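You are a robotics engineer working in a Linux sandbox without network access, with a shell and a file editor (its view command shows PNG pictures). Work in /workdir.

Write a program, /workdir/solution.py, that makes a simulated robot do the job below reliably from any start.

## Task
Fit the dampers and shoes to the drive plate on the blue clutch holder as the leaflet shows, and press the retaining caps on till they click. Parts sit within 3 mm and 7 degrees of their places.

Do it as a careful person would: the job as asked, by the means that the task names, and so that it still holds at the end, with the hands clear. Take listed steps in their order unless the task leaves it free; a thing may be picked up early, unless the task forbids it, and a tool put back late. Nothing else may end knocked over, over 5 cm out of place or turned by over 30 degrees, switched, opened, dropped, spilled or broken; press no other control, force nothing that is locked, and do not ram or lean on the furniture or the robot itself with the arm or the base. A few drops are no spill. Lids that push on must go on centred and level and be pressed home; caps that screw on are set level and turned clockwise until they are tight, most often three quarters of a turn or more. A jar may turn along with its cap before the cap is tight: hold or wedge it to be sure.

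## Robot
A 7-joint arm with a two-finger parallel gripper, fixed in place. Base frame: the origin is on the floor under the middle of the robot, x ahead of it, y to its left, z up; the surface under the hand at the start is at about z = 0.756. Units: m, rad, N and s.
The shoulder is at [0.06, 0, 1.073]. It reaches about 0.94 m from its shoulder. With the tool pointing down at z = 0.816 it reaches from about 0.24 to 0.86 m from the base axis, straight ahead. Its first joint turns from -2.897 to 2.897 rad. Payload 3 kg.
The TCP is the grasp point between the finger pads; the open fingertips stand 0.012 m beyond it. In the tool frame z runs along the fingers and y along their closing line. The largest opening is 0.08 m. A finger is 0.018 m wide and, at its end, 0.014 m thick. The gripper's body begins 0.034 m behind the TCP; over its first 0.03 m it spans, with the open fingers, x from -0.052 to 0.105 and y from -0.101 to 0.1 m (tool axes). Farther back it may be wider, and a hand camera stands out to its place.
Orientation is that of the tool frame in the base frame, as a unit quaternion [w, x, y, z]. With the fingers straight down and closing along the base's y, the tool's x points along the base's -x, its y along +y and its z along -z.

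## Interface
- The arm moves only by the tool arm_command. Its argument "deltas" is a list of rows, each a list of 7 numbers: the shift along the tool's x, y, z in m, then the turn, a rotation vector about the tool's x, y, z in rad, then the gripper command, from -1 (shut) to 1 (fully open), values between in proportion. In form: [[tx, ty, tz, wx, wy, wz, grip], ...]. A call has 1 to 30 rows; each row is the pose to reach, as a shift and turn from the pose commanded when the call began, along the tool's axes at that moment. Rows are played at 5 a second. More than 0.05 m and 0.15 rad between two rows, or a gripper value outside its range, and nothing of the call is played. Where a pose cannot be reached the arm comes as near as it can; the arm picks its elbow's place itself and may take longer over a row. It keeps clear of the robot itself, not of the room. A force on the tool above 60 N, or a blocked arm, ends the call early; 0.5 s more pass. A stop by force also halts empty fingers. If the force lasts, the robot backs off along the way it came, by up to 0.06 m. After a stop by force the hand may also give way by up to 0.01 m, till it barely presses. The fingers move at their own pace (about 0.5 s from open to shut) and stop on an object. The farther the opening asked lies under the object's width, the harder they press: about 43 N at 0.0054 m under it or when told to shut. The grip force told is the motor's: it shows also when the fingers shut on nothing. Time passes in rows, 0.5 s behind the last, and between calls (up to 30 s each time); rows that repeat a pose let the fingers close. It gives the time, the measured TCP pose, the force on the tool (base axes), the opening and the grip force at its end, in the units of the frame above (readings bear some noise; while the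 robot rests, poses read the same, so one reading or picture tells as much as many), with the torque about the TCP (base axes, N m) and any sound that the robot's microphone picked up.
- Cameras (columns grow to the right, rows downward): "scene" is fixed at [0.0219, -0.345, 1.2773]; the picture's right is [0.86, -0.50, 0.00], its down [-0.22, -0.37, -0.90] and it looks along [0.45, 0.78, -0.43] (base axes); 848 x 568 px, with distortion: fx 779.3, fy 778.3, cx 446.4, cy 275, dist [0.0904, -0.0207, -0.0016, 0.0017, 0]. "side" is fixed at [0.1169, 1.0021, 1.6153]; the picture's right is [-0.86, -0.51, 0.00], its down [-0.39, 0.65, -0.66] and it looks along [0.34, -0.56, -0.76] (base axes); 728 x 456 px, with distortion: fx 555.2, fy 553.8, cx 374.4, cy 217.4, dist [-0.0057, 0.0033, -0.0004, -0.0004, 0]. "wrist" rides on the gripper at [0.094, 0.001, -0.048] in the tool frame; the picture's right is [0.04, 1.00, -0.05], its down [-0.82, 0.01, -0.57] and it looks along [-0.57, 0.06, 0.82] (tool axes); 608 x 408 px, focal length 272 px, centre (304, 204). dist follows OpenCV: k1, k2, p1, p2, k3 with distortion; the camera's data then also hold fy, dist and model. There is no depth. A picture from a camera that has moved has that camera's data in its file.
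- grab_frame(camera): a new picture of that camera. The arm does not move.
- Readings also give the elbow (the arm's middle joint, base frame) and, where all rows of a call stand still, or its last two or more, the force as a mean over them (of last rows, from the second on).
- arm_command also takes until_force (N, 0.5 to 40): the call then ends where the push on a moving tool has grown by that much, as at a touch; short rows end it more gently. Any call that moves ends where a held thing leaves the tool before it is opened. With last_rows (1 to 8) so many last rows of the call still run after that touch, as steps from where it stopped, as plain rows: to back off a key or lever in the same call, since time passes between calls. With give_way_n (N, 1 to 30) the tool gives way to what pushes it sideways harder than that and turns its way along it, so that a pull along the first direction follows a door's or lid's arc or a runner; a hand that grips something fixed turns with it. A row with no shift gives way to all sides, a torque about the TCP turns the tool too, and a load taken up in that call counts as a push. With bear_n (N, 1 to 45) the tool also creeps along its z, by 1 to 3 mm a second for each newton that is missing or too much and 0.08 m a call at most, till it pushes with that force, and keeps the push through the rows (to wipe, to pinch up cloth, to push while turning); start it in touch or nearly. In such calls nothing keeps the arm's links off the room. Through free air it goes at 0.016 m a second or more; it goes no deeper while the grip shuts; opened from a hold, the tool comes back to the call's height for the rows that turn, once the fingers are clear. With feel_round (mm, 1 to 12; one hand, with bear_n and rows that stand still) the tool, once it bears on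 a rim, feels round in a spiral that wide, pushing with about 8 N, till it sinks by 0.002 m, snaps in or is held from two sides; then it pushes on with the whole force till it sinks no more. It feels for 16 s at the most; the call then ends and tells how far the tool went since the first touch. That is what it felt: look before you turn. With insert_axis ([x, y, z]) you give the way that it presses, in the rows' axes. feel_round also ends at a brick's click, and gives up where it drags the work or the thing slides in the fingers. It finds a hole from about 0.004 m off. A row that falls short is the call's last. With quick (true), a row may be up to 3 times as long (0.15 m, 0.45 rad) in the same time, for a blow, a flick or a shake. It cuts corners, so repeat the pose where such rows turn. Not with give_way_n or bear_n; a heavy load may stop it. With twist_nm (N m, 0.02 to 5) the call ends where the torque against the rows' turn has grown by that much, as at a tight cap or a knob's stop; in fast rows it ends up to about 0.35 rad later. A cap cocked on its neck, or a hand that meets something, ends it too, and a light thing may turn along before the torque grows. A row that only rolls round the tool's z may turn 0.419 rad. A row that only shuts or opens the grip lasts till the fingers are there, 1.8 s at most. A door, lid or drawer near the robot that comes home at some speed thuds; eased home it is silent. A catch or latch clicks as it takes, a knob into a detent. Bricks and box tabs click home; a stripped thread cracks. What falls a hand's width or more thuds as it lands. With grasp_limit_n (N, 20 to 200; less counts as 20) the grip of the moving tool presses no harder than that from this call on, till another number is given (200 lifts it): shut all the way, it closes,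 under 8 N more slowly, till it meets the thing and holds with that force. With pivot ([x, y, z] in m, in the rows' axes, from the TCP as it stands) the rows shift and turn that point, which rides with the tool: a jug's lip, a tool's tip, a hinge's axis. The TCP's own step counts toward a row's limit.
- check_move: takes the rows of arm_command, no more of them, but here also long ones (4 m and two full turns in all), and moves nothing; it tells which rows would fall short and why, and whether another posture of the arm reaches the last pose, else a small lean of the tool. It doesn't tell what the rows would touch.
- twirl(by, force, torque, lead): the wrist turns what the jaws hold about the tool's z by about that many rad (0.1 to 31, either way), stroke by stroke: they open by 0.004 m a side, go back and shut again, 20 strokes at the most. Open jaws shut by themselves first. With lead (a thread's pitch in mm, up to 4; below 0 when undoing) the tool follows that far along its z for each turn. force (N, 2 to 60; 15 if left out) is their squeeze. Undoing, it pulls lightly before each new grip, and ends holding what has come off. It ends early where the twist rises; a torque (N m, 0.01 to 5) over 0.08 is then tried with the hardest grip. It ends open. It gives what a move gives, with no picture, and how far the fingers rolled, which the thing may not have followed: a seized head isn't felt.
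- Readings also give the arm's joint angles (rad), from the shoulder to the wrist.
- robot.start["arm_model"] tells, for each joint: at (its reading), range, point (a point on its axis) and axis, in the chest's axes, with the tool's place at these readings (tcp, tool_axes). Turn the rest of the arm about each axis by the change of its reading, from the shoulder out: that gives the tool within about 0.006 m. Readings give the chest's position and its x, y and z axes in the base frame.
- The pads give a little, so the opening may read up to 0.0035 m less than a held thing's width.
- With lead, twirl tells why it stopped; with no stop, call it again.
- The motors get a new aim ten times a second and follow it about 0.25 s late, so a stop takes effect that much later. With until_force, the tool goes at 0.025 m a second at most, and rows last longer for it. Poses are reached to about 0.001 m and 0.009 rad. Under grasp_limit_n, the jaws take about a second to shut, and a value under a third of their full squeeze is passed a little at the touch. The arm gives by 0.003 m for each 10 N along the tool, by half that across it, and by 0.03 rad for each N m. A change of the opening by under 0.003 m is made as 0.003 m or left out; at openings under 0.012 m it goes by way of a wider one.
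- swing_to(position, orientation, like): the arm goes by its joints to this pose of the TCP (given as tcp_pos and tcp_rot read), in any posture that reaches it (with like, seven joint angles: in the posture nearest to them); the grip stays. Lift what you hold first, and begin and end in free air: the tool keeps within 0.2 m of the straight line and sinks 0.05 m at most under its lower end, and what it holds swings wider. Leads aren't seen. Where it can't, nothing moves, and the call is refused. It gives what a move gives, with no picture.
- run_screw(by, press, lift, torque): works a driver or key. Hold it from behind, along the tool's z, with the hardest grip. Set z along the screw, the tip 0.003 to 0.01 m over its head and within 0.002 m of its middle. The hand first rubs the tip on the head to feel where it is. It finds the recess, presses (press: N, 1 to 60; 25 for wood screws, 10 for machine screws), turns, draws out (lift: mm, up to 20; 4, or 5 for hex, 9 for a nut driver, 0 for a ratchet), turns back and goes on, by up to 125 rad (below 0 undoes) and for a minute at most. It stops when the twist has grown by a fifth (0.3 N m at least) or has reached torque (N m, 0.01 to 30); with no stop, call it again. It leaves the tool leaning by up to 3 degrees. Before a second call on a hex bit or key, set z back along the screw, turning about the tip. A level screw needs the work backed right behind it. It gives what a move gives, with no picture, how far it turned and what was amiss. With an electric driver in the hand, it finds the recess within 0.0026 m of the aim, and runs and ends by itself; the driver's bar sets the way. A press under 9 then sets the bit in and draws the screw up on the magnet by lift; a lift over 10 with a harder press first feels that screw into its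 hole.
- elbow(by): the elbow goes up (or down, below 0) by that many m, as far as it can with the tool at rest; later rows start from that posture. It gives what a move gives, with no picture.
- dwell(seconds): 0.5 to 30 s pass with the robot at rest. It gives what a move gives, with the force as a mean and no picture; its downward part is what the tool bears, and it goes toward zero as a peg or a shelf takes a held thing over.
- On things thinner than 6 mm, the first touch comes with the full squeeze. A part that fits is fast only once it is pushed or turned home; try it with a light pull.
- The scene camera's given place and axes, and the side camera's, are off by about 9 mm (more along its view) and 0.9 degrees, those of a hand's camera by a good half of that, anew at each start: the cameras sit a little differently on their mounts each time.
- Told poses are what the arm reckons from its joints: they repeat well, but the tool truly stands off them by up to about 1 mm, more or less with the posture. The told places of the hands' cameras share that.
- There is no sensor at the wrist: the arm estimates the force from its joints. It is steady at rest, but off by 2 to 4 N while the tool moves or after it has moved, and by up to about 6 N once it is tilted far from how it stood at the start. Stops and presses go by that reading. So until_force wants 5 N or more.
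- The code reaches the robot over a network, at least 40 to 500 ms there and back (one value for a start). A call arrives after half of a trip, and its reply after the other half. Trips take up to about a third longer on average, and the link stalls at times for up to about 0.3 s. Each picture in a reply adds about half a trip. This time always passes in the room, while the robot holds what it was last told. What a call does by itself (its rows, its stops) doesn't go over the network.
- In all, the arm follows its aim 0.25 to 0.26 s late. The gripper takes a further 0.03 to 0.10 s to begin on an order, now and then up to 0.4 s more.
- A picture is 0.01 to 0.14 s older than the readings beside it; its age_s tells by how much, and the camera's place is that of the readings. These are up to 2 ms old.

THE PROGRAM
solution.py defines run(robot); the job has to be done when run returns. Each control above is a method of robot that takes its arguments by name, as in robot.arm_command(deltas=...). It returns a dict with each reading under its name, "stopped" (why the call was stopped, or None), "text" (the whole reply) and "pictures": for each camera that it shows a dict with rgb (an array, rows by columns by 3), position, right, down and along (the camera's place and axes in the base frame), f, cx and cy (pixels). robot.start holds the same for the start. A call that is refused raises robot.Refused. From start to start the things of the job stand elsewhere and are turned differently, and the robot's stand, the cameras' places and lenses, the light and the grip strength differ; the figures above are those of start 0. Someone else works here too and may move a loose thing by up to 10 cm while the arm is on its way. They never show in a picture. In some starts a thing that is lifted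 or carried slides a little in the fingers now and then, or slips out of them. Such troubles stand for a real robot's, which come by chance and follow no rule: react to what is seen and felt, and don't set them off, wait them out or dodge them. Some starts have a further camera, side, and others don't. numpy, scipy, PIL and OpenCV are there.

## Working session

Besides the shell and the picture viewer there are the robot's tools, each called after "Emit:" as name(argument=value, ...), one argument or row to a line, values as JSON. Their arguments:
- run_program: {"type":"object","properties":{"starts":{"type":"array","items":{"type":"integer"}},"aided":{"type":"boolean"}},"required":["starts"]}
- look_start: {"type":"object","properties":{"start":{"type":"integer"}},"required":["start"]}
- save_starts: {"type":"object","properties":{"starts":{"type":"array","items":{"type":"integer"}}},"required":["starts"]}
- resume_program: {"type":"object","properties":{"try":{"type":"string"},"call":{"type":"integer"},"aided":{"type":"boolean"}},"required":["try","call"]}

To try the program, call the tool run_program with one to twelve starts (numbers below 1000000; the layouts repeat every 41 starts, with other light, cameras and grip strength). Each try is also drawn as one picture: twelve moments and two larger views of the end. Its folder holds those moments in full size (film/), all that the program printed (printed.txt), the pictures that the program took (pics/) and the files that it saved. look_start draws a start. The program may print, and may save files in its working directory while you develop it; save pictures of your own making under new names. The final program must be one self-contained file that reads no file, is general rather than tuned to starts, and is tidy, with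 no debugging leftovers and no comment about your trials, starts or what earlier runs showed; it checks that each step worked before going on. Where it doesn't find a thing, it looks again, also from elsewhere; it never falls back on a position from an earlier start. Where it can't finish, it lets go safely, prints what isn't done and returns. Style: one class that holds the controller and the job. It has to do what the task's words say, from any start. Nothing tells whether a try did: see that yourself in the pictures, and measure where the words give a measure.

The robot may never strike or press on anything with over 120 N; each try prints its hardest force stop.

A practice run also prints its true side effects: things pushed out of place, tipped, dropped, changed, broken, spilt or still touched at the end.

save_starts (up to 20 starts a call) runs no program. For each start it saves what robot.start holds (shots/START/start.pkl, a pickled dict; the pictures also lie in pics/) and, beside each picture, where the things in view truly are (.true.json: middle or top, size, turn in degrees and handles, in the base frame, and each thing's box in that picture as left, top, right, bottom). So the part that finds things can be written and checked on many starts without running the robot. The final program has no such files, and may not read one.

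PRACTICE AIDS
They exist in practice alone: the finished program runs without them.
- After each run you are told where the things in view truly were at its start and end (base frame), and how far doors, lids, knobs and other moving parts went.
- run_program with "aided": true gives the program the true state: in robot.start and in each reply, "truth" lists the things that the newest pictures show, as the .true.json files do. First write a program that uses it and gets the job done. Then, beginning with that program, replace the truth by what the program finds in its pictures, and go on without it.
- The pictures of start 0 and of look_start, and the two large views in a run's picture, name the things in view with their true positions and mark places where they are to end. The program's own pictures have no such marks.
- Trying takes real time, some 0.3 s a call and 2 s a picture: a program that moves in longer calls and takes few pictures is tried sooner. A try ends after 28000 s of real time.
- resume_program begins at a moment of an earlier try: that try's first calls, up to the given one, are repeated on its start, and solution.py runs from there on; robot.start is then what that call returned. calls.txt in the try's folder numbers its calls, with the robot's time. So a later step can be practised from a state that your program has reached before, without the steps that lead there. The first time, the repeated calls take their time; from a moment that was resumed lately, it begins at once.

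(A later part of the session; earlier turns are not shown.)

```bash
cd /workdir && cat src/40_shapes.py src/50_spot.py src/60_fit.py
```

```text
    # ------------------------------------------------------------------ shapes
    # A shape has edges, (points, is a convex body whose outline counts), and solids,
    # upright cylinders (x, y, bottom, top, radius) that hide what is behind them.

    def scaled(self, edges, solids, origin=(0, 0, 0)):
        size = self.scale * MM
        x, y, z = origin
        return Record(edges=[((points - origin) * size, body) for points, body in edges],
                      solids=(np.array(solids) - [x, y, z, z, 0]) * size)

    @staticmethod
    def shoe_outline(z):
        pivot, peg = polar(PIVOT.circle, PIVOT.angle), polar(PEG.circle, PEG.angle)
        end = np.linspace(polar(SHOE.inner, SHOE.end), polar(SHOE.outer, SHOE.end), 20) + z * UP
        return [arc(SHOE.inner, z, span=(3, SHOE.end)), arc(SHOE.boss, z, pivot, (-160, 10)), end,
                arc(SHOE.outer, z, span=(12, SHOE.end), count=60), arc(7.0, z, peg), arc(4.05, z, pivot, count=25),
                arc(1.65, z, polar(36, 34), count=13)]

    def part_shape(self, kind):
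        """A part about its middle."""
        height = HEIGHT[kind]
        if kind == "shoe":
            lines = self.shoe_outline(height) + [arc(SHOE.lining, height - 1, span=(20, 91))]
            solids = [(*polar(41, angle)[:2], 0, height, 11.5) for angle in range(14, 79, 8)]
            solids.append((PIVOT.circle, 0, 0, height, SHOE.boss))
            return self.scaled([(line, False) for line in lines], solids, polar(*SHOE.middle) + height / 2 * UP)
        radius = RADIUS[kind]
        if kind == "damper":
            profile = [(radius - 0.8, 0), (radius, 0.8), (radius, height - 0.8), (radius - 0.8, height)]
            rings, solid = [arc(2.8, 0.6), arc(2.8, height - 0.6)], (0, 0, 0.6, height - 0.6, radius)
        else:
            profile = [(radius, 0), (radius, height - 2.2), (radius - 2, height)]
            rings, solid = [arc(5.2, 0), arc(radius, 0), *(arc(*step) for step in profile[1:])], (0, 0, 0, height, radius)
        return self.scaled([(lathe(profile), True)] + [(ring, False) for ring in rings], [solid], height / 2 * UP)

    def holder_shape(self, fitted=()):
        """The holder about the middle of its foot, with the fitted (kind, station)."""
        edges, solids = [(arc(HUB.radius, HUB.top - 1), False)], [(0, 0, 0, HUB.top - 1, HUB.radius)]
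        edges += [(arc(PLATE.radius, PLATE.top - 0.7, span=(120 * station, 120 * station + 120)), False)
                  for station in range(3) if ("shoe", station) not in fitted]
        for pin, station in itertools.product((PIVOT, PEG), range(3)):
            foot = polar(pin.circle, pin.angle + 120 * station)
            profile = [(pin.radius, PLATE.top), (pin.radius, pin.top - pin.chamfer), (pin.radius - pin.chamfer, pin.top)]
            edges.append((lathe(profile, foot), True))
            solids.append((*foot[:2], 0, pin.top, pin.radius))
        shape = self.scaled(edges, solids)
        for kind, station in fitted:
            seat, part = self.seat(kind, station), self.part_shape(kind)
            placed = np.c_[apply(seat, part.solids[:, :3]), part.solids[:, 3:] + [seat[2, 3], 0]]
            shape.solids = np.vstack([shape.solids, placed])
            shape.edges += [(apply(seat, line), body) for line, body in part.edges]
        return shape

    def seat(self, kind, station):
        """Where a part belongs, in the holder's frame."""
        pin = PEG if kind == "damper" else PIVOT
        middle = polar(*SHOE.middle) if kind == "shoe" else polar(pin.circle, pin.angle)
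        middle = middle + UP * (PLATE.top + HEIGHT[kind] / 2 + HEIGHT["shoe"] * (kind == "cap"))
        return frame(rotation=turn(UP * station * 2 * np.pi / 3)) @ frame(middle * self.scale * MM)

    # ------------------------------------------------------------------ finding things roughly

    @staticmethod
    def peaks(score, least, spacing, most=6):
        """Cells of the best separate maxima of a map."""
        score, found = np.nan_to_num(score).astype(np.float32), []
        while len(found) < most and score.max() > least:
            row, column = np.unravel_index(score.argmax(), score.shape)
            found.append((row, column))
            cv2.circle(score, (int(column), int(row)), spacing, 0, -1)
        return found

    @staticmethod
    def edge_field(rgb, faint=0.04):
        """Edges as complex numbers: twice their direction, and a size that levels off at 1."""
        logs = np.log(np.maximum(rgb, 0) + 15)
        slope = np.gradient(logs, axis=1) + 1j * np.gradient(logs, axis=0)
        field = np.nan_to_num((slope ** 2).mean(2))
        return (field / (abs(field) + faint ** 2)).astype(np.complex64)

    @staticmethod
    def outline_match(spectrum, lines, cell):
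        """How well lines about the origin lie along the edges, for each cell as that origin."""
        pattern, length = np.zeros(spectrum.shape[-2:], np.complex64), 0
        for line in lines:
            step = np.diff(line[:, 0] + 1j * line[:, 1])
            column, row = np.round((line[1:, :2] + line[:-1, :2]) / 2 / cell).astype(int).T
            np.add.at(pattern, (row, column), -step ** 2 / abs(step))
            length += abs(step).sum()
        return fft.ifft2(spectrum * fft.fft2(pattern).conj()).real / length

    def spot_holder(self, views):
        """The place where the views best agree on a dark disc on a blue base, or None."""
        cell, places, scores = 0.003, [], []
        rims = [arc(radius, 0, count=121) for radius in np.arange(0.047, 0.067, 0.002)]
        for view in views:
            grid = self.plan_grid(view.tool[:3, 3], self.bench + PLATE.top * self.scale * MM, 360, cell)
            spectrum = fft.fft2(self.edge_field(self.colours(view, grid)))
            roundness = np.max([self.outline_match(spectrum, [rim], cell) for rim in rims], 0)
            for index in self.peaks(roundness * (apart(grid) < 0.9), 0.2, 8, 15):
                place = grid[index]
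                offset = view.pose[:3, 3] - place
                near = np.degrees(np.arctan2(offset[1], offset[0]))
                rings = [arc(0.042, 0, place), arc(0.075, 0, place, (near + 90, near + 270))]
                rings += [arc(0.058, z, place, (near - 40, near + 40)) for z in (-0.02, -0.028, -0.036)]
                rgb = self.consensus(self.colours(view, np.stack(rings, 1))) + 10
                dark, blue = likeness("holder", rgb), np.log(rgb[:, 2] / rgb[:, 0])
                cues = np.clip(np.nan_to_num([dark[0] - dark[1], blue[2:].max() - blue[1]]), 0.1, 0.5) / 0.5
                places.append(place)
                scores.append(roundness[index] ** 2 * cues.prod())
        if not places:
            return None
        places = np.array(places)
        votes = (apart(places[:, None], places) < 0.02) * np.array(scores)
        best = votes[votes.sum(1).argmax()]
        return best @ places / best.sum() if best.sum() > 0.2 else None

    def spot_small(self, kind, views, centre, floors, cells=CELLS):
        """Places where the views agree on a small black or brass thing standing on one of the floors."""
        scores = []
        for floor in floors:
            grid = self.plan_grid(centre, floor + 0.006, cells)
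            layers = [likeness(kind, self.colours(view, grid)) for view in views]
            core = blur(self.consensus(layers, 0.2, min(3, len(views) - 1)), 1.0)
            ring = np.round(polar(0.016 / CELL, np.arange(0, 360, 30))[:, :2]).astype(int)
            scores.append(np.nan_to_num(core - self.consensus([np.roll(core, step, (0, 1)) for step in ring], 0.7)))
        best, level = np.max(scores, 0), np.argmax(scores, 0)
        return [Record(kind=kind, score=best[index], pose=frame([*grid[index][:2], floors[level[index]] + 0.006]))
                for index in self.peaks(best * (apart(grid) < 0.93), 0.2, 6, 10)]

    def match_shoes(self, views, planes, cells):
        """Poses at which the views agree on the outline of a shoe's top in one of the planes."""
        grid, fields = self.plan_grid((0, 0), 0, cells), []
        for plane in planes:
            points = apply(plane, grid)
            layers = np.array([self.colours(view, points) for view in views])
            count = np.maximum(np.isfinite(layers[..., 0]).sum(0), min(4, len(views)))
            fields.append(sum(map(self.edge_field, layers)) / count.astype(np.float32))
        spectrum = fft.fft2(np.array(fields))
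        outline = [line for line, _ in self.part_shape("shoe").edges[:-1]]
        best, yaws, level = np.zeros((cells, cells)), np.zeros((cells, cells)), np.zeros((cells, cells), int)
        for yaw in np.radians(np.arange(0, 360, 5)):
            scores = self.outline_match(spectrum, [line @ turn(UP * yaw).T for line in outline], CELL)
            better = scores.max(0) > best
            best[better], yaws[better], level[better] = scores[:, better].max(0), yaw, scores[:, better].argmax(0)
        sunk = HEIGHT["shoe"] / 2 * self.scale * MM * UP
        return [Record(kind="shoe", score=best[at], pose=planes[level[at]] @ frame(grid[at] - sunk, turn(UP * yaws[at])))
                for at in self.peaks(best, 0.2, 16, 8)]

    def spot_shoe_near(self, views, place):
        """The best pose, flat or leaning, of a shoe whose middle is about at a place."""
        leans = [np.zeros(3), *polar(0.17, np.arange(0, 360, 60)), *polar(0.35, np.arange(0, 360, 40))]
        planes = [frame(place + UP * z, turn(lean)) for lean in leans for z in (0.002, 0.007, 0.012)]
        return self.match_shoes(views, planes, 64)[:1]

    def spot_shoes(self, views, centre):
        level = np.array([*centre[:2], self.bench + (BOARD + HEIGHT["shoe"] * self.scale * MM) / 2])
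        rough = self.match_shoes(views, [frame(level + UP * z) for z in (0.002, 0.007, 0.012)], CELLS)
        return [shoe for guess in rough for shoe in self.spot_shoe_near(views, np.r_[guess.pose[:2, 3], level[2]])]

    # ------------------------------------------------------------------ fitting shapes to edges

    @staticmethod
    def hidden(points, eye, solids):
        """Whether a solid stands between each point and the eye, all in the shape's frame."""
        ray, start = (eye - points)[:, None], points[:, None]
        rise = np.where(abs(ray[..., 2]) < 1e-9, 1e-9, ray[..., 2])
        ends = [(z - start[..., 2]) / rise for z in (solids[:, 2] + 0.1 * MM, solids[:, 3] - 0.1 * MM)]
        enter, leave = np.maximum(np.minimum(*ends), 0), np.maximum(*ends)
        offset = solids[:, :2] - start[..., :2]
        nearest = (offset * ray[..., :2]).sum(2) / ((ray[..., :2] ** 2).sum(2) + 1e-12)
        miss = norm(offset - ray[..., :2] * np.clip(nearest, enter, leave)[..., None], axis=2)
        return ((leave > enter) & (miss < solids[:, 4] - 0.3 * MM)).any(1)

    def visible_edges(self, view, shape, pose):
        """Points along the edges in view, in the shape's frame, and their normals in the picture."""
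        eye, found = apply(inv(pose), view.pose[:3, 3]), []
        for points, body in shape.edges:
            pixels, solids = self.project(view, apply(pose, points)), shape.solids
            if body:
                middle = points.mean(0)
                own = (apart(solids[:, :3], middle) < 0.1 * MM) & (solids[:, 4] < apart(points, middle).max() + MM)
                order = cv2.convexHull(pixels.astype(np.float32), returnPoints=False).ravel()
                order = np.append(order, order[0])
                points, pixels, solids = points[order], pixels[order], solids[~own]
            step = np.diff(pixels, axis=0)
            length = norm(step, axis=1) + 1e-9
            way = np.r_[0, np.cumsum(length)]
            stops = np.arange(1, way[-1], max(2, way[-1] / 200))
            k = np.searchsorted(way, stops) - 1
            spots = points[k] + (points[k + 1] - points[k]) * ((stops - way[k]) / length[k])[:, None]
            rows = np.c_[spots, step[k, 1] / length[k], -step[k, 0] / length[k]]
            found.append(rows[~self.hidden(spots, eye, solids)])
        rows = np.vstack(found)
        if len(rows):
            pixels = self.project(view, apply(pose, rows[None, :, :3]))
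            rows = rows[self.sample(view.free, pixels, cv2.INTER_NEAREST)[0] > 0]
        return rows[:, :3], rows[:, 3:]

    def seek_edges(self, view, pixels, normals, width):
        """Offset in pixels to the nearest clear edge along each normal, and how clear it is (0 to 1)."""
        reach = np.ceil(2.5 * width) + 2
        along = np.arange(-reach, reach + 0.01, 0.25)
        profile = self.sample(view.rgb, pixels[:, None] + along[:, None] * normals[:, None], cv2.INTER_LANCZOS4)
        slope = 4 * gaussian_filter1d(profile, 2, axis=1, order=1)
        strength = norm(slope, axis=2) / np.sqrt(np.maximum(profile.mean(2), 0) + 10)
        peak = np.zeros_like(strength)
        middle = strength[:, 1:-1]
        peak[:, 1:-1] = middle * ((middle > strength[:, 2:]) & (middle >= strength[:, :-2]))
        k = np.argmax(np.sqrt(peak) * np.exp(-0.5 * (along / width) ** 2), 1).clip(1, len(along) - 2)
        before, at, after = (strength[np.arange(len(k)), k + step] for step in (-1, 0, 1))
        offset = along[k] + 0.25 * np.clip(0.5 * (before - after) / (before + after - 2 * at - 1e-9), -1, 1)
        return offset, at ** 2 / (at ** 2 + 0.8)

    def agreement(self, views, shape, pose, shifts=np.zeros((1, 3))):
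        """How well the pictures' edges run along the shape's, for each shift of it: 0 by chance, 1 at best."""
        total, count = np.zeros(len(shifts)), 10
        for view in views:
            points, normals = self.visible_edges(view, shape, pose)
            if len(points):
                moved = self.project(view, pose[:3, 3] + shifts) - self.project(view, pose[:3, 3])
                field = self.sample(view.edges, self.project(view, apply(pose, points)) + moved[:, None])
                across = (normals @ [1, 1j]) ** 2
                total += field.reshape(len(shifts), -1) @ np.c_[across.real, across.imag].ravel().astype(np.float32)
                count += len(points)
        return total / count

    def slide(self, views, shape, pose, reach, axes=np.eye(3)):
        """The pose, shifted by whole mm up to reach along the axes, that agrees best with the views."""
        shifts = np.stack(np.meshgrid(*[np.arange(-r, r + 1) * MM for r in reach]), -1).reshape(-1, 3) @ axes.T
        return shifted(pose, shifts[self.agreement(views, shape, pose, shifts).argmax()])

    def fit(self, views, shape, start, spread, widths=FINE, factor=1.0, axes=np.eye(3)):
        """Draws a shape onto the edges in the views, searching ever less widely (pixels).

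        spread is the doubt about the start: shifts along and turns about the axes, and the scale.
        """
        total, pose = np.zeros(7), start
        for width in widths:
            sized = frame(pose[:3, 3], pose * (factor + total[6]))
            normal = np.diag(np.maximum(spread, 1e-7) ** -2.0)
            pull = -normal @ total
            for view in views:
                points, normals = self.visible_edges(view, shape, sized)
                if not len(points):
                    continue
                points = apply(sized, points)
                offset, clear = self.seek_edges(view, self.project(view, points), normals, width)
                weight = clear / (1 + (offset / (0.6 * width + 0.3)) ** 2) ** 2 / width ** 2
                local = apply(inv(view.pose), points)
                slope = np.c_[normals, -(normals * local[:, :2]).sum(1) / local[:, 2]] * view.f / local[:, 2:]
                slope, arm = slope @ view.pose[:3, :3].T, points - pose[:3, 3]
                jacobian = np.c_[slope @ axes, np.cross(arm, slope) @ axes, (slope * arm).sum(1)]
                normal += jacobian.T @ (jacobian * weight[:, None])
                pull += jacobian.T @ (offset * weight)
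            total += np.linalg.solve(normal, pull)
            pose = frame(start[:3, 3] + axes @ total[:3], turn(axes @ total[3:6]) @ start[:3, :3])
        factor += total[6]
        return Record(pose=pose, factor=factor, score=self.agreement(views, shape, frame(pose[:3, 3], pose * factor))[0])

    def measure_holder(self, views, place):
        """The holder's pose from its rough place; the first time, also the clutch's scale."""
        foot, doubt = frame([*place[:2], self.bench]), 0.02 * (self.holder is None)
        if doubt:
            bare = self.holder_shape()
            rims = Record(edges=[edge for edge in bare.edges if not edge[1]], solids=bare.solids[:1])
            rough = max((self.fit(views, rims, foot, [0.003, 0.003, 0.0003, 0, 0, 0, doubt], (4, 2, 1.5, 1), factor)
                         for factor in np.arange(0.88, 1.13, 0.02) / self.scale), key=BY_SCORE)
            foot, self.scale = rough.pose, self.scale * rough.factor
        shape, turned = self.holder_shape(self.fitted), []
        for yaw in np.radians(np.arange(0, 360 if len(self.fitted) % 3 else 120, 4)):
            start = self.slide(views[::2], shape, frame(foot[:3, 3], turn(UP * yaw)), (15, 15, 0))
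            turned.append(self.fit(views[::2], shape, start, [0.001, 0.001, 0, 0, 0, 0.05, 0], (3, 1.5, 1)))
        result = max((self.fit(views, shape, rough.pose, [0.003, 0.003, 0.001, 0, 0, 0.05, doubt], FINE)
                      for rough in sorted(turned, key=BY_SCORE)[-6:]), key=BY_SCORE)
        self.scale *= result.factor
        return result

    def bore_mismatch(self, views, pose):
        """0 where the end of a cap that faces the views is dark just if it is the open one, up to 1."""
        misses = []
        for view in views:
            eye = apply(inv(pose), view.pose[:3, 3])
            if abs(eye[2]) > 0.4 * norm(eye):
                end = np.sign(eye[2]) * (HEIGHT["cap"] / 2 - 1)
                rings = np.stack([arc(radius, end) for radius in (1.5, 6.5)], 1) * self.scale * MM
                middle, rim = likeness("bore", self.consensus(self.colours(view, apply(pose, rings))))
                misses.append(np.nan_to_num(abs(np.clip((middle - rim - 0.3) / 0.4, 0, 1) - (eye[2] < 0))))
        return np.mean(misses or 0)

    def measure_part(self, views, guess, enough):
        """A loose part's full pose from a rough one; a small part may stand, lie, lean or be upside down."""
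        kind, shape = guess.kind, self.part_shape(guess.kind)

        def attempt(rotation, freedom):
            start = self.slide(views, shape, frame(guess.pose[:3, 3], rotation), [3 if kind == "shoe" else 8] * 3)
            result = self.fit(views, shape, start, [0.003] * 3 + [freedom] * 3 + [0], FINE)
            flaw = 0.25 * self.bore_mismatch(views, result.pose) if kind == "cap" else 0
            return Record(kind=kind, pose=result.pose, score=result.score - flaw, tries=0)

        if kind == "shoe":
            leans = [0 * UP, *polar(0.1, np.arange(0, 360, 60))]
            results = [attempt(turn(lean) @ guess.pose[:3, :3], 0.1) for lean in leans]
        else:
            results = [attempt(turn(polar(angle, 0)), 0) for angle in ([0, np.pi] if kind == "cap" else [0])]
            if 0.25 < max(result.score for result in results) < enough:
                leans = [polar(angle, np.arange(0, 360, 20)) for angle in np.radians([62, 90, 118])]
                results += [attempt(turn(lean), 0.3) for lean in [0 * UP, *np.vstack(leans)]]
        return max(results, key=BY_SCORE)
```

```bash
cd /workdir && cat src/70_look.py src/80_plan.py
```

```text
    # ------------------------------------------------------------------ looking

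    def snap(self):
        return self.make_view(self.robot.grab_frame(camera="wrist")["pictures"]["wrist"])

    def masked(self, view, points):
        """The view without what a convex body hides."""
        hull = cv2.convexHull(np.round(self.project(view, points).clip(-5000, 5000)).astype(np.int32))
        free = cv2.polylines(cv2.fillConvexPoly(view.free.copy(), hull, 0), [hull], True, 0, 7)
        return Record(**{**vars(view), "free": free})

    def past_held(self, view):
        if self.held is None:
            return view
        return self.masked(view, apply(view.tool @ self.held.grip, self.surface(self.part_shape(self.held.kind))))

    def past_holder(self, view):
        return self.masked(view, self.holder_surface())

    def on_holder(self, place):
        return apart(place, self.holder[:3, 3]) < PLATE.radius * self.scale * MM

    def look_from(self, pose):
        self.travel(pose)
        return self.past_held(self.snap())

    def look_down(self, bearing, distance, pitch):
        position = SHOULDER + distance * heading(bearing)
        return self.look_from(frame([*position[:2], self.bench + 0.3], hand(bearing, pitch)))

    def look_at(self, point, bearing, distance, slant=0.6):
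        """A view of a point along a bearing, slant off the vertical, as nearly as reach and room allow."""
        camera, options = self.mount @ self.fix, []
        ahead = azimuth(point)
        for swing, lean, lower, back in itertools.product((0, 0.5, 1), (0, 0.3, 0.55), (0, 0.25, 0.45), (0, 0.03, 0.07)):
            side = wrap(bearing - ahead - 0.8) + 0.8
            rotation = hand(ahead + side * (1 - swing), 0.6 - slant - lean)
            along = heading(ahead + side - swing * (side - np.clip(side, -0.55, 0.55)))
            sight = along * np.sin(slant + lower) - UP * np.cos(slant + lower)
            if sight @ rotation @ camera[:3, 2] > 0.88:
                pose = frame(point - sight * (distance + back) - rotation @ camera[:3, 3], rotation)
                options.append(Record(pose=pose, cost=swing + lean + 2 * lower + 10 * back, width=self.width))
        return self.look_from(self.choose(options, self.obstacles(room=0.004)).pose)

    def circle_holder(self, place):
        point = np.array([*place[:2], self.bench + 0.04])
        stops = ((-1.5, 0.16, 0.5), (-0.7, 0.19, 0.25), (0, 0.18, 0.75), (0.8, 0.17, 0.6), (1.6, 0.18, 0.25), (2.4, 0.16, 0.45))
        return [self.look_at(point, azimuth(point) + side, distance, slant) for side, distance, slant in stops]

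    def sweep_for_holder(self, bearing):
        """Looks down to either side of a bearing, ever farther off, till the holder shows."""
        views = []
        for distance, side in itertools.product((0.45, 0.62), (-0.35, 0, 0.35, -0.8, 0.8, -1.3)):
            views.append(self.look_down(np.clip(bearing + side, -1.0, 1.75), distance, 0))
            place = self.spot_holder(views[-3:]) if len(views) >= 3 else None
            if place is not None:
                return place, views
        raise RuntimeError("the holder is not to be seen")

    def find_holder(self, place, views=None):
        """Measures the holder from all round, and seeks it afresh if it is not at the place."""
        for _ in range(3):
            if views is None:
                place, _ = self.sweep_for_holder(azimuth(place))
                views = self.circle_holder(place)
            seen, scale = self.spot_holder(views), self.scale
            result = self.measure_holder(views, place if seen is None else seen)
            self.note("holder", result.score, self.scale)
            if result.score > (0.66 if self.holder is None else 0.55):
                self.holder = result.pose
                return
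            views, self.scale = None, scale
        raise RuntimeError("the holder could not be measured")

    def track_holder(self, view):
        """Follows small shifts of the holder in one view; False if it is not where it was."""
        shape, results = self.holder_shape(self.fitted), []
        for yaw in (0, 0.06, -0.06, 0.12, -0.12):
            start = self.slide([view], shape, self.holder @ frame(rotation=turn(UP * yaw)), (8, 8, 0))
            results.append(self.fit([view], shape, start, [0.003, 0.003, 0, 0, 0, 0.05, 0]))
        result = max(results, key=BY_SCORE)
        self.note("track", result.score, (result.pose[:3, 3] - self.holder[:3, 3]) / MM, np.degrees(rotvec(result.pose @ inv(self.holder))[2]), shown=(view, shape, result.pose))
        if result.score > 0.5:
            self.holder = result.pose
        return result.score > 0.5

    def pin_shape(self, kind, station):
        """The pin that takes a part, as far as the other parts leave it in view."""
        shape = self.holder_shape([other for other in self.fitted if other != (kind, station)])
        axis = self.seat("damper" if kind == "damper" else "cap", station)[:3, 3]
        shape.edges = [(line, body) for line, body in shape.edges if apart(line.mean(0), axis) < MM]
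        return shape

    def survey(self, centre):
        """Two rows of views from high above the bench round a place."""
        bearing, distance = azimuth(centre), apart(centre)
        sides = np.linspace(0.32, -0.32, 5) / distance
        views = [self.look_down(bearing + side, max(distance - 0.1, 0.38), 0.3) for side in sides]
        return views + [self.look_down(bearing - side, min(distance + 0.1, 0.76), -0.15) for side in sides]

    @staticmethod
    def rectangle(image, row, column, angle):
        """How clearly a map steps down on four sides round a cell, and the corners of that rectangle."""
        axes = turn(UP * angle)[:2, :2]
        warp = np.c_[axes, [column, row] - axes @ [90, 90]]
        patch, spans, steps = cv2.warpAffine(image, cv2.invertAffineTransform(warp), (181, 181)), [(60, 120)], []
        for side in (patch, patch.T) * 2:
            rise = np.gradient(side[slice(*spans[-1])], axis=1).clip(-0.05, 0.05).mean(0)
            spans.append([rise[:80].argmax(), 101 + rise[101:].argmin()])
            steps.append(abs(rise[spans[-1]]))
        (left, right), (near, far) = np.array(spans[3:]) + [0.5, -0.5]
        return np.prod(steps[2:]) ** 0.25, [(left, near, 1), (right, near, 1), (right, far, 1), (left, far, 1)] @ warp.T

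    def map_scenery(self, views):
        """Notes tall things, dark things and boards as obstacles, and where the bench is bare."""
        centre = self.holder[:3, 3]
        grid, cloud = self.plan_grid(centre, self.bench), np.unique(self.cloud, axis=0)
        ground = cloud[(abs(cloud[:, 2] - self.bench) < 0.006) & (cKDTree(cloud).query(cloud, 8)[0][:, -1] < 0.03)]
        tall = cloud[(cloud[:, 2] > self.bench + 0.035) & (apart(cloud, centre) > 0.18)]
        sure = tall[cKDTree(tall).query(tall, 4)[0][:, -1] < 0.004]
        tall = np.unique(np.round(tall[cKDTree(sure).query(tall, 2)[0][:, -1] < 0.05] / 0.008), axis=0) * 0.008

        def area(corners):
            hull = cv2.convexHull(np.round(corners).astype(np.int32))
            return cv2.fillConvexPoly(np.zeros(grid.shape[:2], np.uint8), hull, 1) > 0

        def shrunk(mask, radius, how=cv2.MORPH_ERODE):
            return cv2.morphologyEx(mask.astype(np.uint8), how, disc(radius)) > 0

        bench = area((ground - grid[0, 0])[:, :2] / CELL)
        plan = np.log(self.consensus([self.colours(view, grid + BOARD * UP) for view in views]) + 10)
        near = plan[bench & (apart(grid, centre) < 0.3) & np.isfinite(plan[..., 0])]
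        plan = np.nan_to_num(plan - np.median(near[near[:, 2] > np.quantile(near[:, 2], 0.6)], axis=0))
        warmth = (plan[..., 0] - plan[..., 2]).clip(-0.03, 0.4)
        wood = blur(warmth.clip(0, 0.25) * (plan[..., 2] > -0.6), 16) * (apart(grid, centre) < 0.35)
        boards, bare = np.zeros_like(bench), shrunk(bench, 0.03) & ~shrunk(plan.mean(2) < -0.35, 0.004, cv2.MORPH_OPEN)
        for cell in self.peaks(wood, 0.07, 55, 5):
            fits = [self.rectangle(warmth, *cell, angle) for angle in np.radians(np.arange(90))]
            clearness, corners = max(fits, key=lambda entry: entry[0])
            boards |= area(corners) & (clearness > 0.024)
            bare &= ~area(corners) | (clearness < 0.018)
        dark = shrunk(plan.max(2) < -0.8, 0.018, cv2.MORPH_OPEN) & bench & (apart(grid, centre) > 0.12)
        sparse = (np.indices(bench.shape) % 5 == 0).all(0)
        self.scenery = np.vstack([self.with_room(tall, 0.015), self.with_room(grid[dark & sparse] + 0.045 * UP, 0.003),
                                  self.with_room(grid[boards & (sparse | ~shrunk(boards, CELL))] + BOARD * UP, 0.0025)])
        self.free_spots = grid[::10, ::10][shrunk(bare, 0.05)[::10, ::10]]
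        self.note("map", plan=(plan + 5.2, grid, bench))

    def list_parts(self, views):
        """Notes the loose parts that the views agree on."""
        centre = np.mean([view.tool[:3, 3] for view in views], 0)
        views = [self.past_holder(view) for view in views]
        guesses = self.spot_shoes(views, centre)
        for kind in ("cap", "damper"):
            guesses += self.spot_small(kind, views, centre, self.bench + np.array([0, BOARD]))
        clutter, self.loose = self.scenery[self.scenery[:, 2] > self.bench + 0.03, :3], []
        for guess in guesses:
            place = guess.pose[:3, 3]
            if self.on_holder(place) or apart(place) > 0.95 or self.taken(place):
                continue
            if (apart(clutter, place) < 0.03).sum() > 6:
                continue
            nearest = sorted(views, key=lambda view: apart(view.tool[:3, 3], place))[:5]
            part = self.measure_part(nearest, guess, enough=0.54)
            self.note("list", part.kind, guess.score, part.score, part.pose[:3, 3], np.degrees(tilt(part.pose)))
            if self.credible(part, 0.62 if part.kind == "shoe" else 0.4) and not self.taken(part.pose[:3, 3]):
                self.loose.append(part)

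    def credible(self, part, least):
        """Whether a match stands above the bench, unlike a stain, and is good enough; setbacks lower the bar."""
        return part.pose[2, 3] > self.bench + 0.0025 and part.score > least - 0.025 * min(self.setbacks, 4)

    def taken(self, place):
        """Whether a place lies within a known loose part."""
        for part in self.loose:
            solids = self.part_shape(part.kind).solids
            if (apart(apply(part.pose, solids[:, :3] * [1, 1, 0]), place) < solids[:, 4] + 0.003).any():
                return True
        return False

    def take_stock(self):
        """Calibrates the camera and finds the holder, the loose parts and what stands around them."""
        scene = self.robot.start["pictures"]["scene"]
        watched = scene["position"] + scene["along"] * (self.bench - scene["position"][2]) / scene["along"][2]
        place, views = self.sweep_for_holder(azimuth(watched) - 0.3)
        wide, close = self.survey(place), self.circle_holder(place)
        self.cloud = self.calibrate(views[-3:] + wide + close)
        self.find_holder(place, close)
        self.map_scenery(wide)
        self.list_parts(wide)

    def look_over_bench(self):
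        """Surveys the bench anew; after setbacks from farther to one side or the other."""
        centre = self.holder[:3, 3]
        aside = (0, 0, 0.2, -0.2)[self.setbacks % 4]
        views = self.survey(centre + aside * heading(azimuth(centre) + np.pi / 2))
        place = self.spot_holder(views)
        if place is not None and apart(place, centre) > 0.012:
            self.find_holder(place, self.circle_holder(place))
        if not aside:
            self.map_scenery(views)
        self.list_parts(views)

    def examine(self, guess):
        """Measures a loose part from close by; None if it is not there."""
        place, views = guess.pose[:3, 3], []
        for sides in ((-0.65, 0.65), (1.7, -1.7)):
            views += [self.look_at(place, azimuth(place) + side, 0.135) for side in sides]
            clear = views if self.on_holder(place) else [self.past_holder(view) for view in views]
            near = self.spot_shoe_near(clear, place) if guess.kind == "shoe" else []
            part = self.measure_part(clear, near[0] if near else guess, enough=0.66)
            self.note("examine", part.kind, part.score, part.pose[:3, 3], np.degrees(tilt(part.pose)), shown=(views[-1], self.part_shape(part.kind), part.pose))
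            if part.score > 0.66 and tilt(part.pose) < 0.5:
                break
        return part if self.credible(part, (0.8 if part.kind == "shoe" else 0.7) - 0.3 * guess.score) else None

    # ------------------------------------------------------------------ room and reach
    # Obstacles are points (x, y, z, the room to leave round them).

    @staticmethod
    def with_room(points, room):
        return np.c_[points, np.full(len(points), room)]

    @staticmethod
    def surface(shape):
        return np.vstack([arc(radius, z, np.array([x, y, 0]), count=13)[:-1]
                          for x, y, bottom, top, radius in shape.solids for z in (bottom, top)])

    def holder_surface(self):
        rings = lathe([(PLATE.radius + 2, z) for z in (8, 22, PLATE.top - 2)]) * self.scale * MM
        return apply(self.holder, np.vstack([rings, self.surface(self.holder_shape(self.fitted))]))

    def obstacles(self, room=0.0, without=None):
        groups = [self.scenery]
        groups += [self.with_room(apply(part.pose, self.surface(self.part_shape(part.kind))), 0.002)
                   for part in self.loose if part is not without]
        if self.holder is not None:
            groups.append(self.with_room(self.holder_surface(), 0.0022))
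        return np.vstack(groups) + [0, 0, 0, room]

    @staticmethod
    def wrist(pose):
        """About where the wrist is when the elbow is up."""
        behind = pose[:3, 3] - 0.207 * pose[:3, 2]
        forearm = heading(azimuth(behind)) - 0.3 * UP
        across = forearm - pose[:3, 2] * (forearm @ pose[:3, 2])
        return behind - 0.088 * across / norm(across)

    def within_reach(self, pose):
        return norm(self.wrist(pose) - SHOULDER) < WRIST_REACH and WRIST_TURN[0] < self.station_of_arm(pose)[3] < WRIST_TURN[1]

    def hand_boxes(self, pose, width):
        """The hand, with the way its fingers close, as boxes (least corner, greatest corner) in the tool frame."""
        half, (x, y, z) = width / 2 / MM, self.mount[:3, 3] / MM
        wrist = apply(inv(pose), self.wrist(pose)) / MM
        return np.array([[(-9, -half - 14.5, -6), (9, half + 14.5, 12)],
                         [(-10, -half - 22, -14), (10, half + 22, -6)],
                         [(-11, -half - 28, -34), (11, half + 28, -14)],
                         [(-24, -102, -47), (24, 102, -34)],
                         [(-52, -104, -130), (36, 104, -47)],
                         [(30, y - 25, -115), (x + 15, y + 25, z + 1)],
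                         [(-55, -55, -290), (55, 55, -130)],
                         [wrist - 55, wrist + 55]]) * MM

    def crowding(self, pose, width, obstacles):
        """0 with twice the room asked for, 1 with just that room, 4 and more in touch."""
        boxes = self.hand_boxes(pose, width)
        local = apply(inv(pose), obstacles[:, :3])
        near = ((local > boxes[:, 0].min(0) - 0.04) & (local < boxes[:, 1].max(0) + 2 * obstacles[:, 3:])).all(1)
        local = local[near, None]
        gaps = np.maximum(boxes[:, 0] - local, local - boxes[:, 1]).max(2) / obstacles[near, 3:]
        above = (boxes * pose[2, :3]).min(1).sum(1) + pose[2, 3] - self.bench
        above[0] *= 2
        gaps = np.minimum(gaps.min(0, initial=2), above / 0.0015)
        return ((2 - gaps) ** 2 - 4 * gaps.clip(max=0)).sum()

    def choose(self, options, obstacles, limit=12):
        """The option with the least cost and crowding that the arm can get to."""
        rated = []
        for option in sorted(options, key=lambda option: option.cost):
            if len(rated) >= 12 and option.cost > rated[11][0]:
                break
            if self.within_reach(option.pose):
                rated.append((option.cost + self.crowding(option.pose, option.width, obstacles), option))
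                rated.sort(key=lambda entry: entry[0])
        for total, option in rated[:25]:
            if total - option.cost < limit and self.can_travel(option.pose):
                option.total = total
                return option
        raise RuntimeError("there is no room or reach for the hand")

    @staticmethod
    def station_of_arm(pose):
        """Bearing, distance and height from the shoulder, and the hand's angles from that bearing."""
        place, (yaw, pitch, roll), middle = pose[:3, 3], hand_angles(pose), np.mean(WRIST_TURN)
        return np.array([azimuth(place), apart(place), place[2], wrap(yaw - azimuth(place) - middle) + middle, pitch, roll])

    def routes(self, goal):
        """Ways round the shoulder to a pose: direct first, then ever higher and drawn in."""
        start, end = self.station_of_arm(self.aim), self.station_of_arm(goal)
        for height, inward in ((0, 0), (0.115, 0), (0.115, 0.06), (0.16, 0.12), (0.3, 0.12)):
            vias = [np.r_[key[0], max(key[1] - inward, min(key[1], 0.36)), max(key[2], self.bench + height), key[3:]]
                    for key in (start, end)]
            way = [self.aim]
            for a, b in zip([start, *vias], [*vias, end]):
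                count = int(np.ceil(max(norm((b - a)[:3] * [a[1], 1, 1]) / 0.03, abs(b - a)[[0, 3, 4, 5]].sum() / 0.11)))
                for bearing, distance, z, yaw, pitch, roll in np.linspace(a, b, count + 1)[1:]:
                    place = [*(SHOULDER + distance * heading(bearing))[:2], z]
                    pose = frame(place, hand(bearing + yaw, pitch, roll))
                    excess = max(0, norm(self.wrist(pose) - SHOULDER) - WRIST_REACH)
                    way += self.line(way[-1], shifted(pose, -excess * heading(bearing)), 0.04)
            yield way[1:] + self.line(way[-1], goal)

    def route(self, goal):
        obstacles, rated = self.obstacles(room=0.003), []
        if self.held is not None:
            obstacles = np.vstack([obstacles, obstacles + [0, 0, 0.012, 0]])
        for way in self.routes(goal):
            crowding = [self.crowding(pose, self.width, obstacles) for pose in [self.aim, *way]]
            excess = max(crowding) - max(crowding[0], crowding[-1])
            places = np.array([pose[:3, 3] for pose in way])
            midway = np.minimum(apart(places, self.aim[:3, 3]), apart(places, goal[:3, 3])) > 0.04
            if (places[midway, 2] > self.bench + 0.11).all():
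                if excess < 0.2:
                    return way
                rated.append((excess, way))
        return min(rated, key=lambda entry: entry[0])[1]

    def can_travel(self, goal):
        way = self.route(goal)
        text = self.robot.check_move(deltas=self.rows(way[::-(len(way) // 28 + 1)][::-1]))["text"]
        self.note("check", text=text)
        return "fall short" not in text

    def travel(self, goal):
        self.follow(self.route(goal))

    # ------------------------------------------------------------------ grasps

    def small_grasps(self, part):
        """Grasps across a damper or cap; one that is not upright is taken so that pitching the hand stands it up."""
        axis, centre = part.pose[:3, 2], part.pose[:3, 3]
        height = centre[2] - apply(part.pose, self.part_shape(part.kind).edges[0][0])[:, 2].min()
        level, unavoidable = abs(axis[2]) > 0.95, max(tilt(part.pose) - 1.55, 0) * (part.kind == "cap")
        skews = np.radians(np.arange(0, 180, 7.5) if level else [0, 14, -14])
        pitches = np.radians([0, -15, -23, -29, 15, 30, 42, 50])
        for skew, end, pitch, roll in itertools.product(skews, (0, np.pi), pitches, (0, 0.11, -0.11, 0.18, -0.18)):
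            if level and pitch and roll:
                continue
            yaw = np.arctan2(axis[1], axis[0]) + end + skew
            rotation = turn(roll * heading(yaw)) @ hand(yaw, pitch)
            left = abs(self.righting_pitch(part.kind, rotation.T @ axis)[1])
            cost = 8 * np.clip(left - unavoidable - 0.15, 0, 0.7) + 5 * abs(skew) * (not level) + 10 * abs(roll)
            cost += 0.15 * abs(wrap(yaw - azimuth(centre))) + 0.3 * abs(pitch)
            for (x, z, risk), gap in itertools.product(self.holds(height - 0.018 * abs(roll), pitch), (0.009, 0.005)):
                ready = level and left < 0.1 and x == pitch == roll == 0
                yield Record(pose=frame(centre - rotation @ [x, 0, z], rotation), ready=ready, away=UP, gap=gap, spare=0.003,
                             width=2 * RADIUS[part.kind] * self.scale * MM + gap,
                             cost=cost + risk + 3 * (not ready) + 0.3 * (gap < 0.009))

    @staticmethod
    def holds(height, pitch):
        """Where on the pads (x, z, at what risk) a point at a height can be held with the fingertips off the ground."""
        if not pitch:
            return [(x, FINGERTIP + 0.0025 - height, abs(x) > 0.006) for x in (0, -0.0055, 0.0055, -0.008, 0.008)]
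        rise, sine = height - 0.0015, abs(np.sin(pitch))
        x = max(0.009 - rise / 2 / sine, 0)
        return [(-np.sign(pitch) * x, FINGERTIP - (rise - (0.009 - x) * sine) / np.cos(pitch), 0)]

    @staticmethod
    def righting_pitch(kind, axis):
        """The hand's pitch that best stands up an axis held in it, and the lean that is left."""
        needed = wrap(np.arctan2(axis[0], -axis[2]) - 0.18, np.pi if kind == "damper" else 2 * np.pi) + 0.18
        pitch = np.clip(needed, -0.5, 0.87)
        return pitch, needed - pitch

    def shoe_grasps(self, part):
        """Grasps across a shoe's arc, as deep as may be."""
        size = self.scale * MM
        inner, outer = np.sqrt((SHOE.inner * size) ** 2 - 0.009 ** 2), SHOE.lining * size
        top = HEIGHT["shoe"] / 2 * size * UP - polar(*SHOE.middle) * size
        seats = [self.holder @ self.seat("shoe", station) for station in self.open_stations("shoe")]
        pitches = np.radians([0, 10, -10, 20, -20, 30, -30, 40, 48])
        for angle, flipped, pitch, roll in itertools.product((42, 26, 34, 50, 60, 70), (0, 1), pitches, (0, 0.12, -0.12)):
            rotation = hand(np.radians(angle + 90 + 180 * flipped), pitch, roll)
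            cost = ((angle - 42) / 30) ** 2 + 0.7 * flipped + 1.5 * abs(pitch) + 8 * abs(roll)
            deepest = HEIGHT["shoe"] * size - 0.003 - 0.009 * abs(np.sin(pitch)) - 0.03 * abs(roll)
            for depth in {0.0065, max(0.0065, deepest)}:
                hold = frame(top + polar((inner + outer) / 2, angle) - depth * UP - FINGERTIP * rotation[:, 2], rotation)
                ready = -0.2 < pitch < 0.4 and any(self.within_reach(seat @ hold) for seat in seats)
                yield Record(pose=part.pose @ hold, ready=ready, away=part.pose[:3, 2], gap=0.012, spare=depth - 0.004,
                             width=outer - inner + 0.012, cost=cost + 2 * (not ready) + 150 * (0.012 - depth))
```

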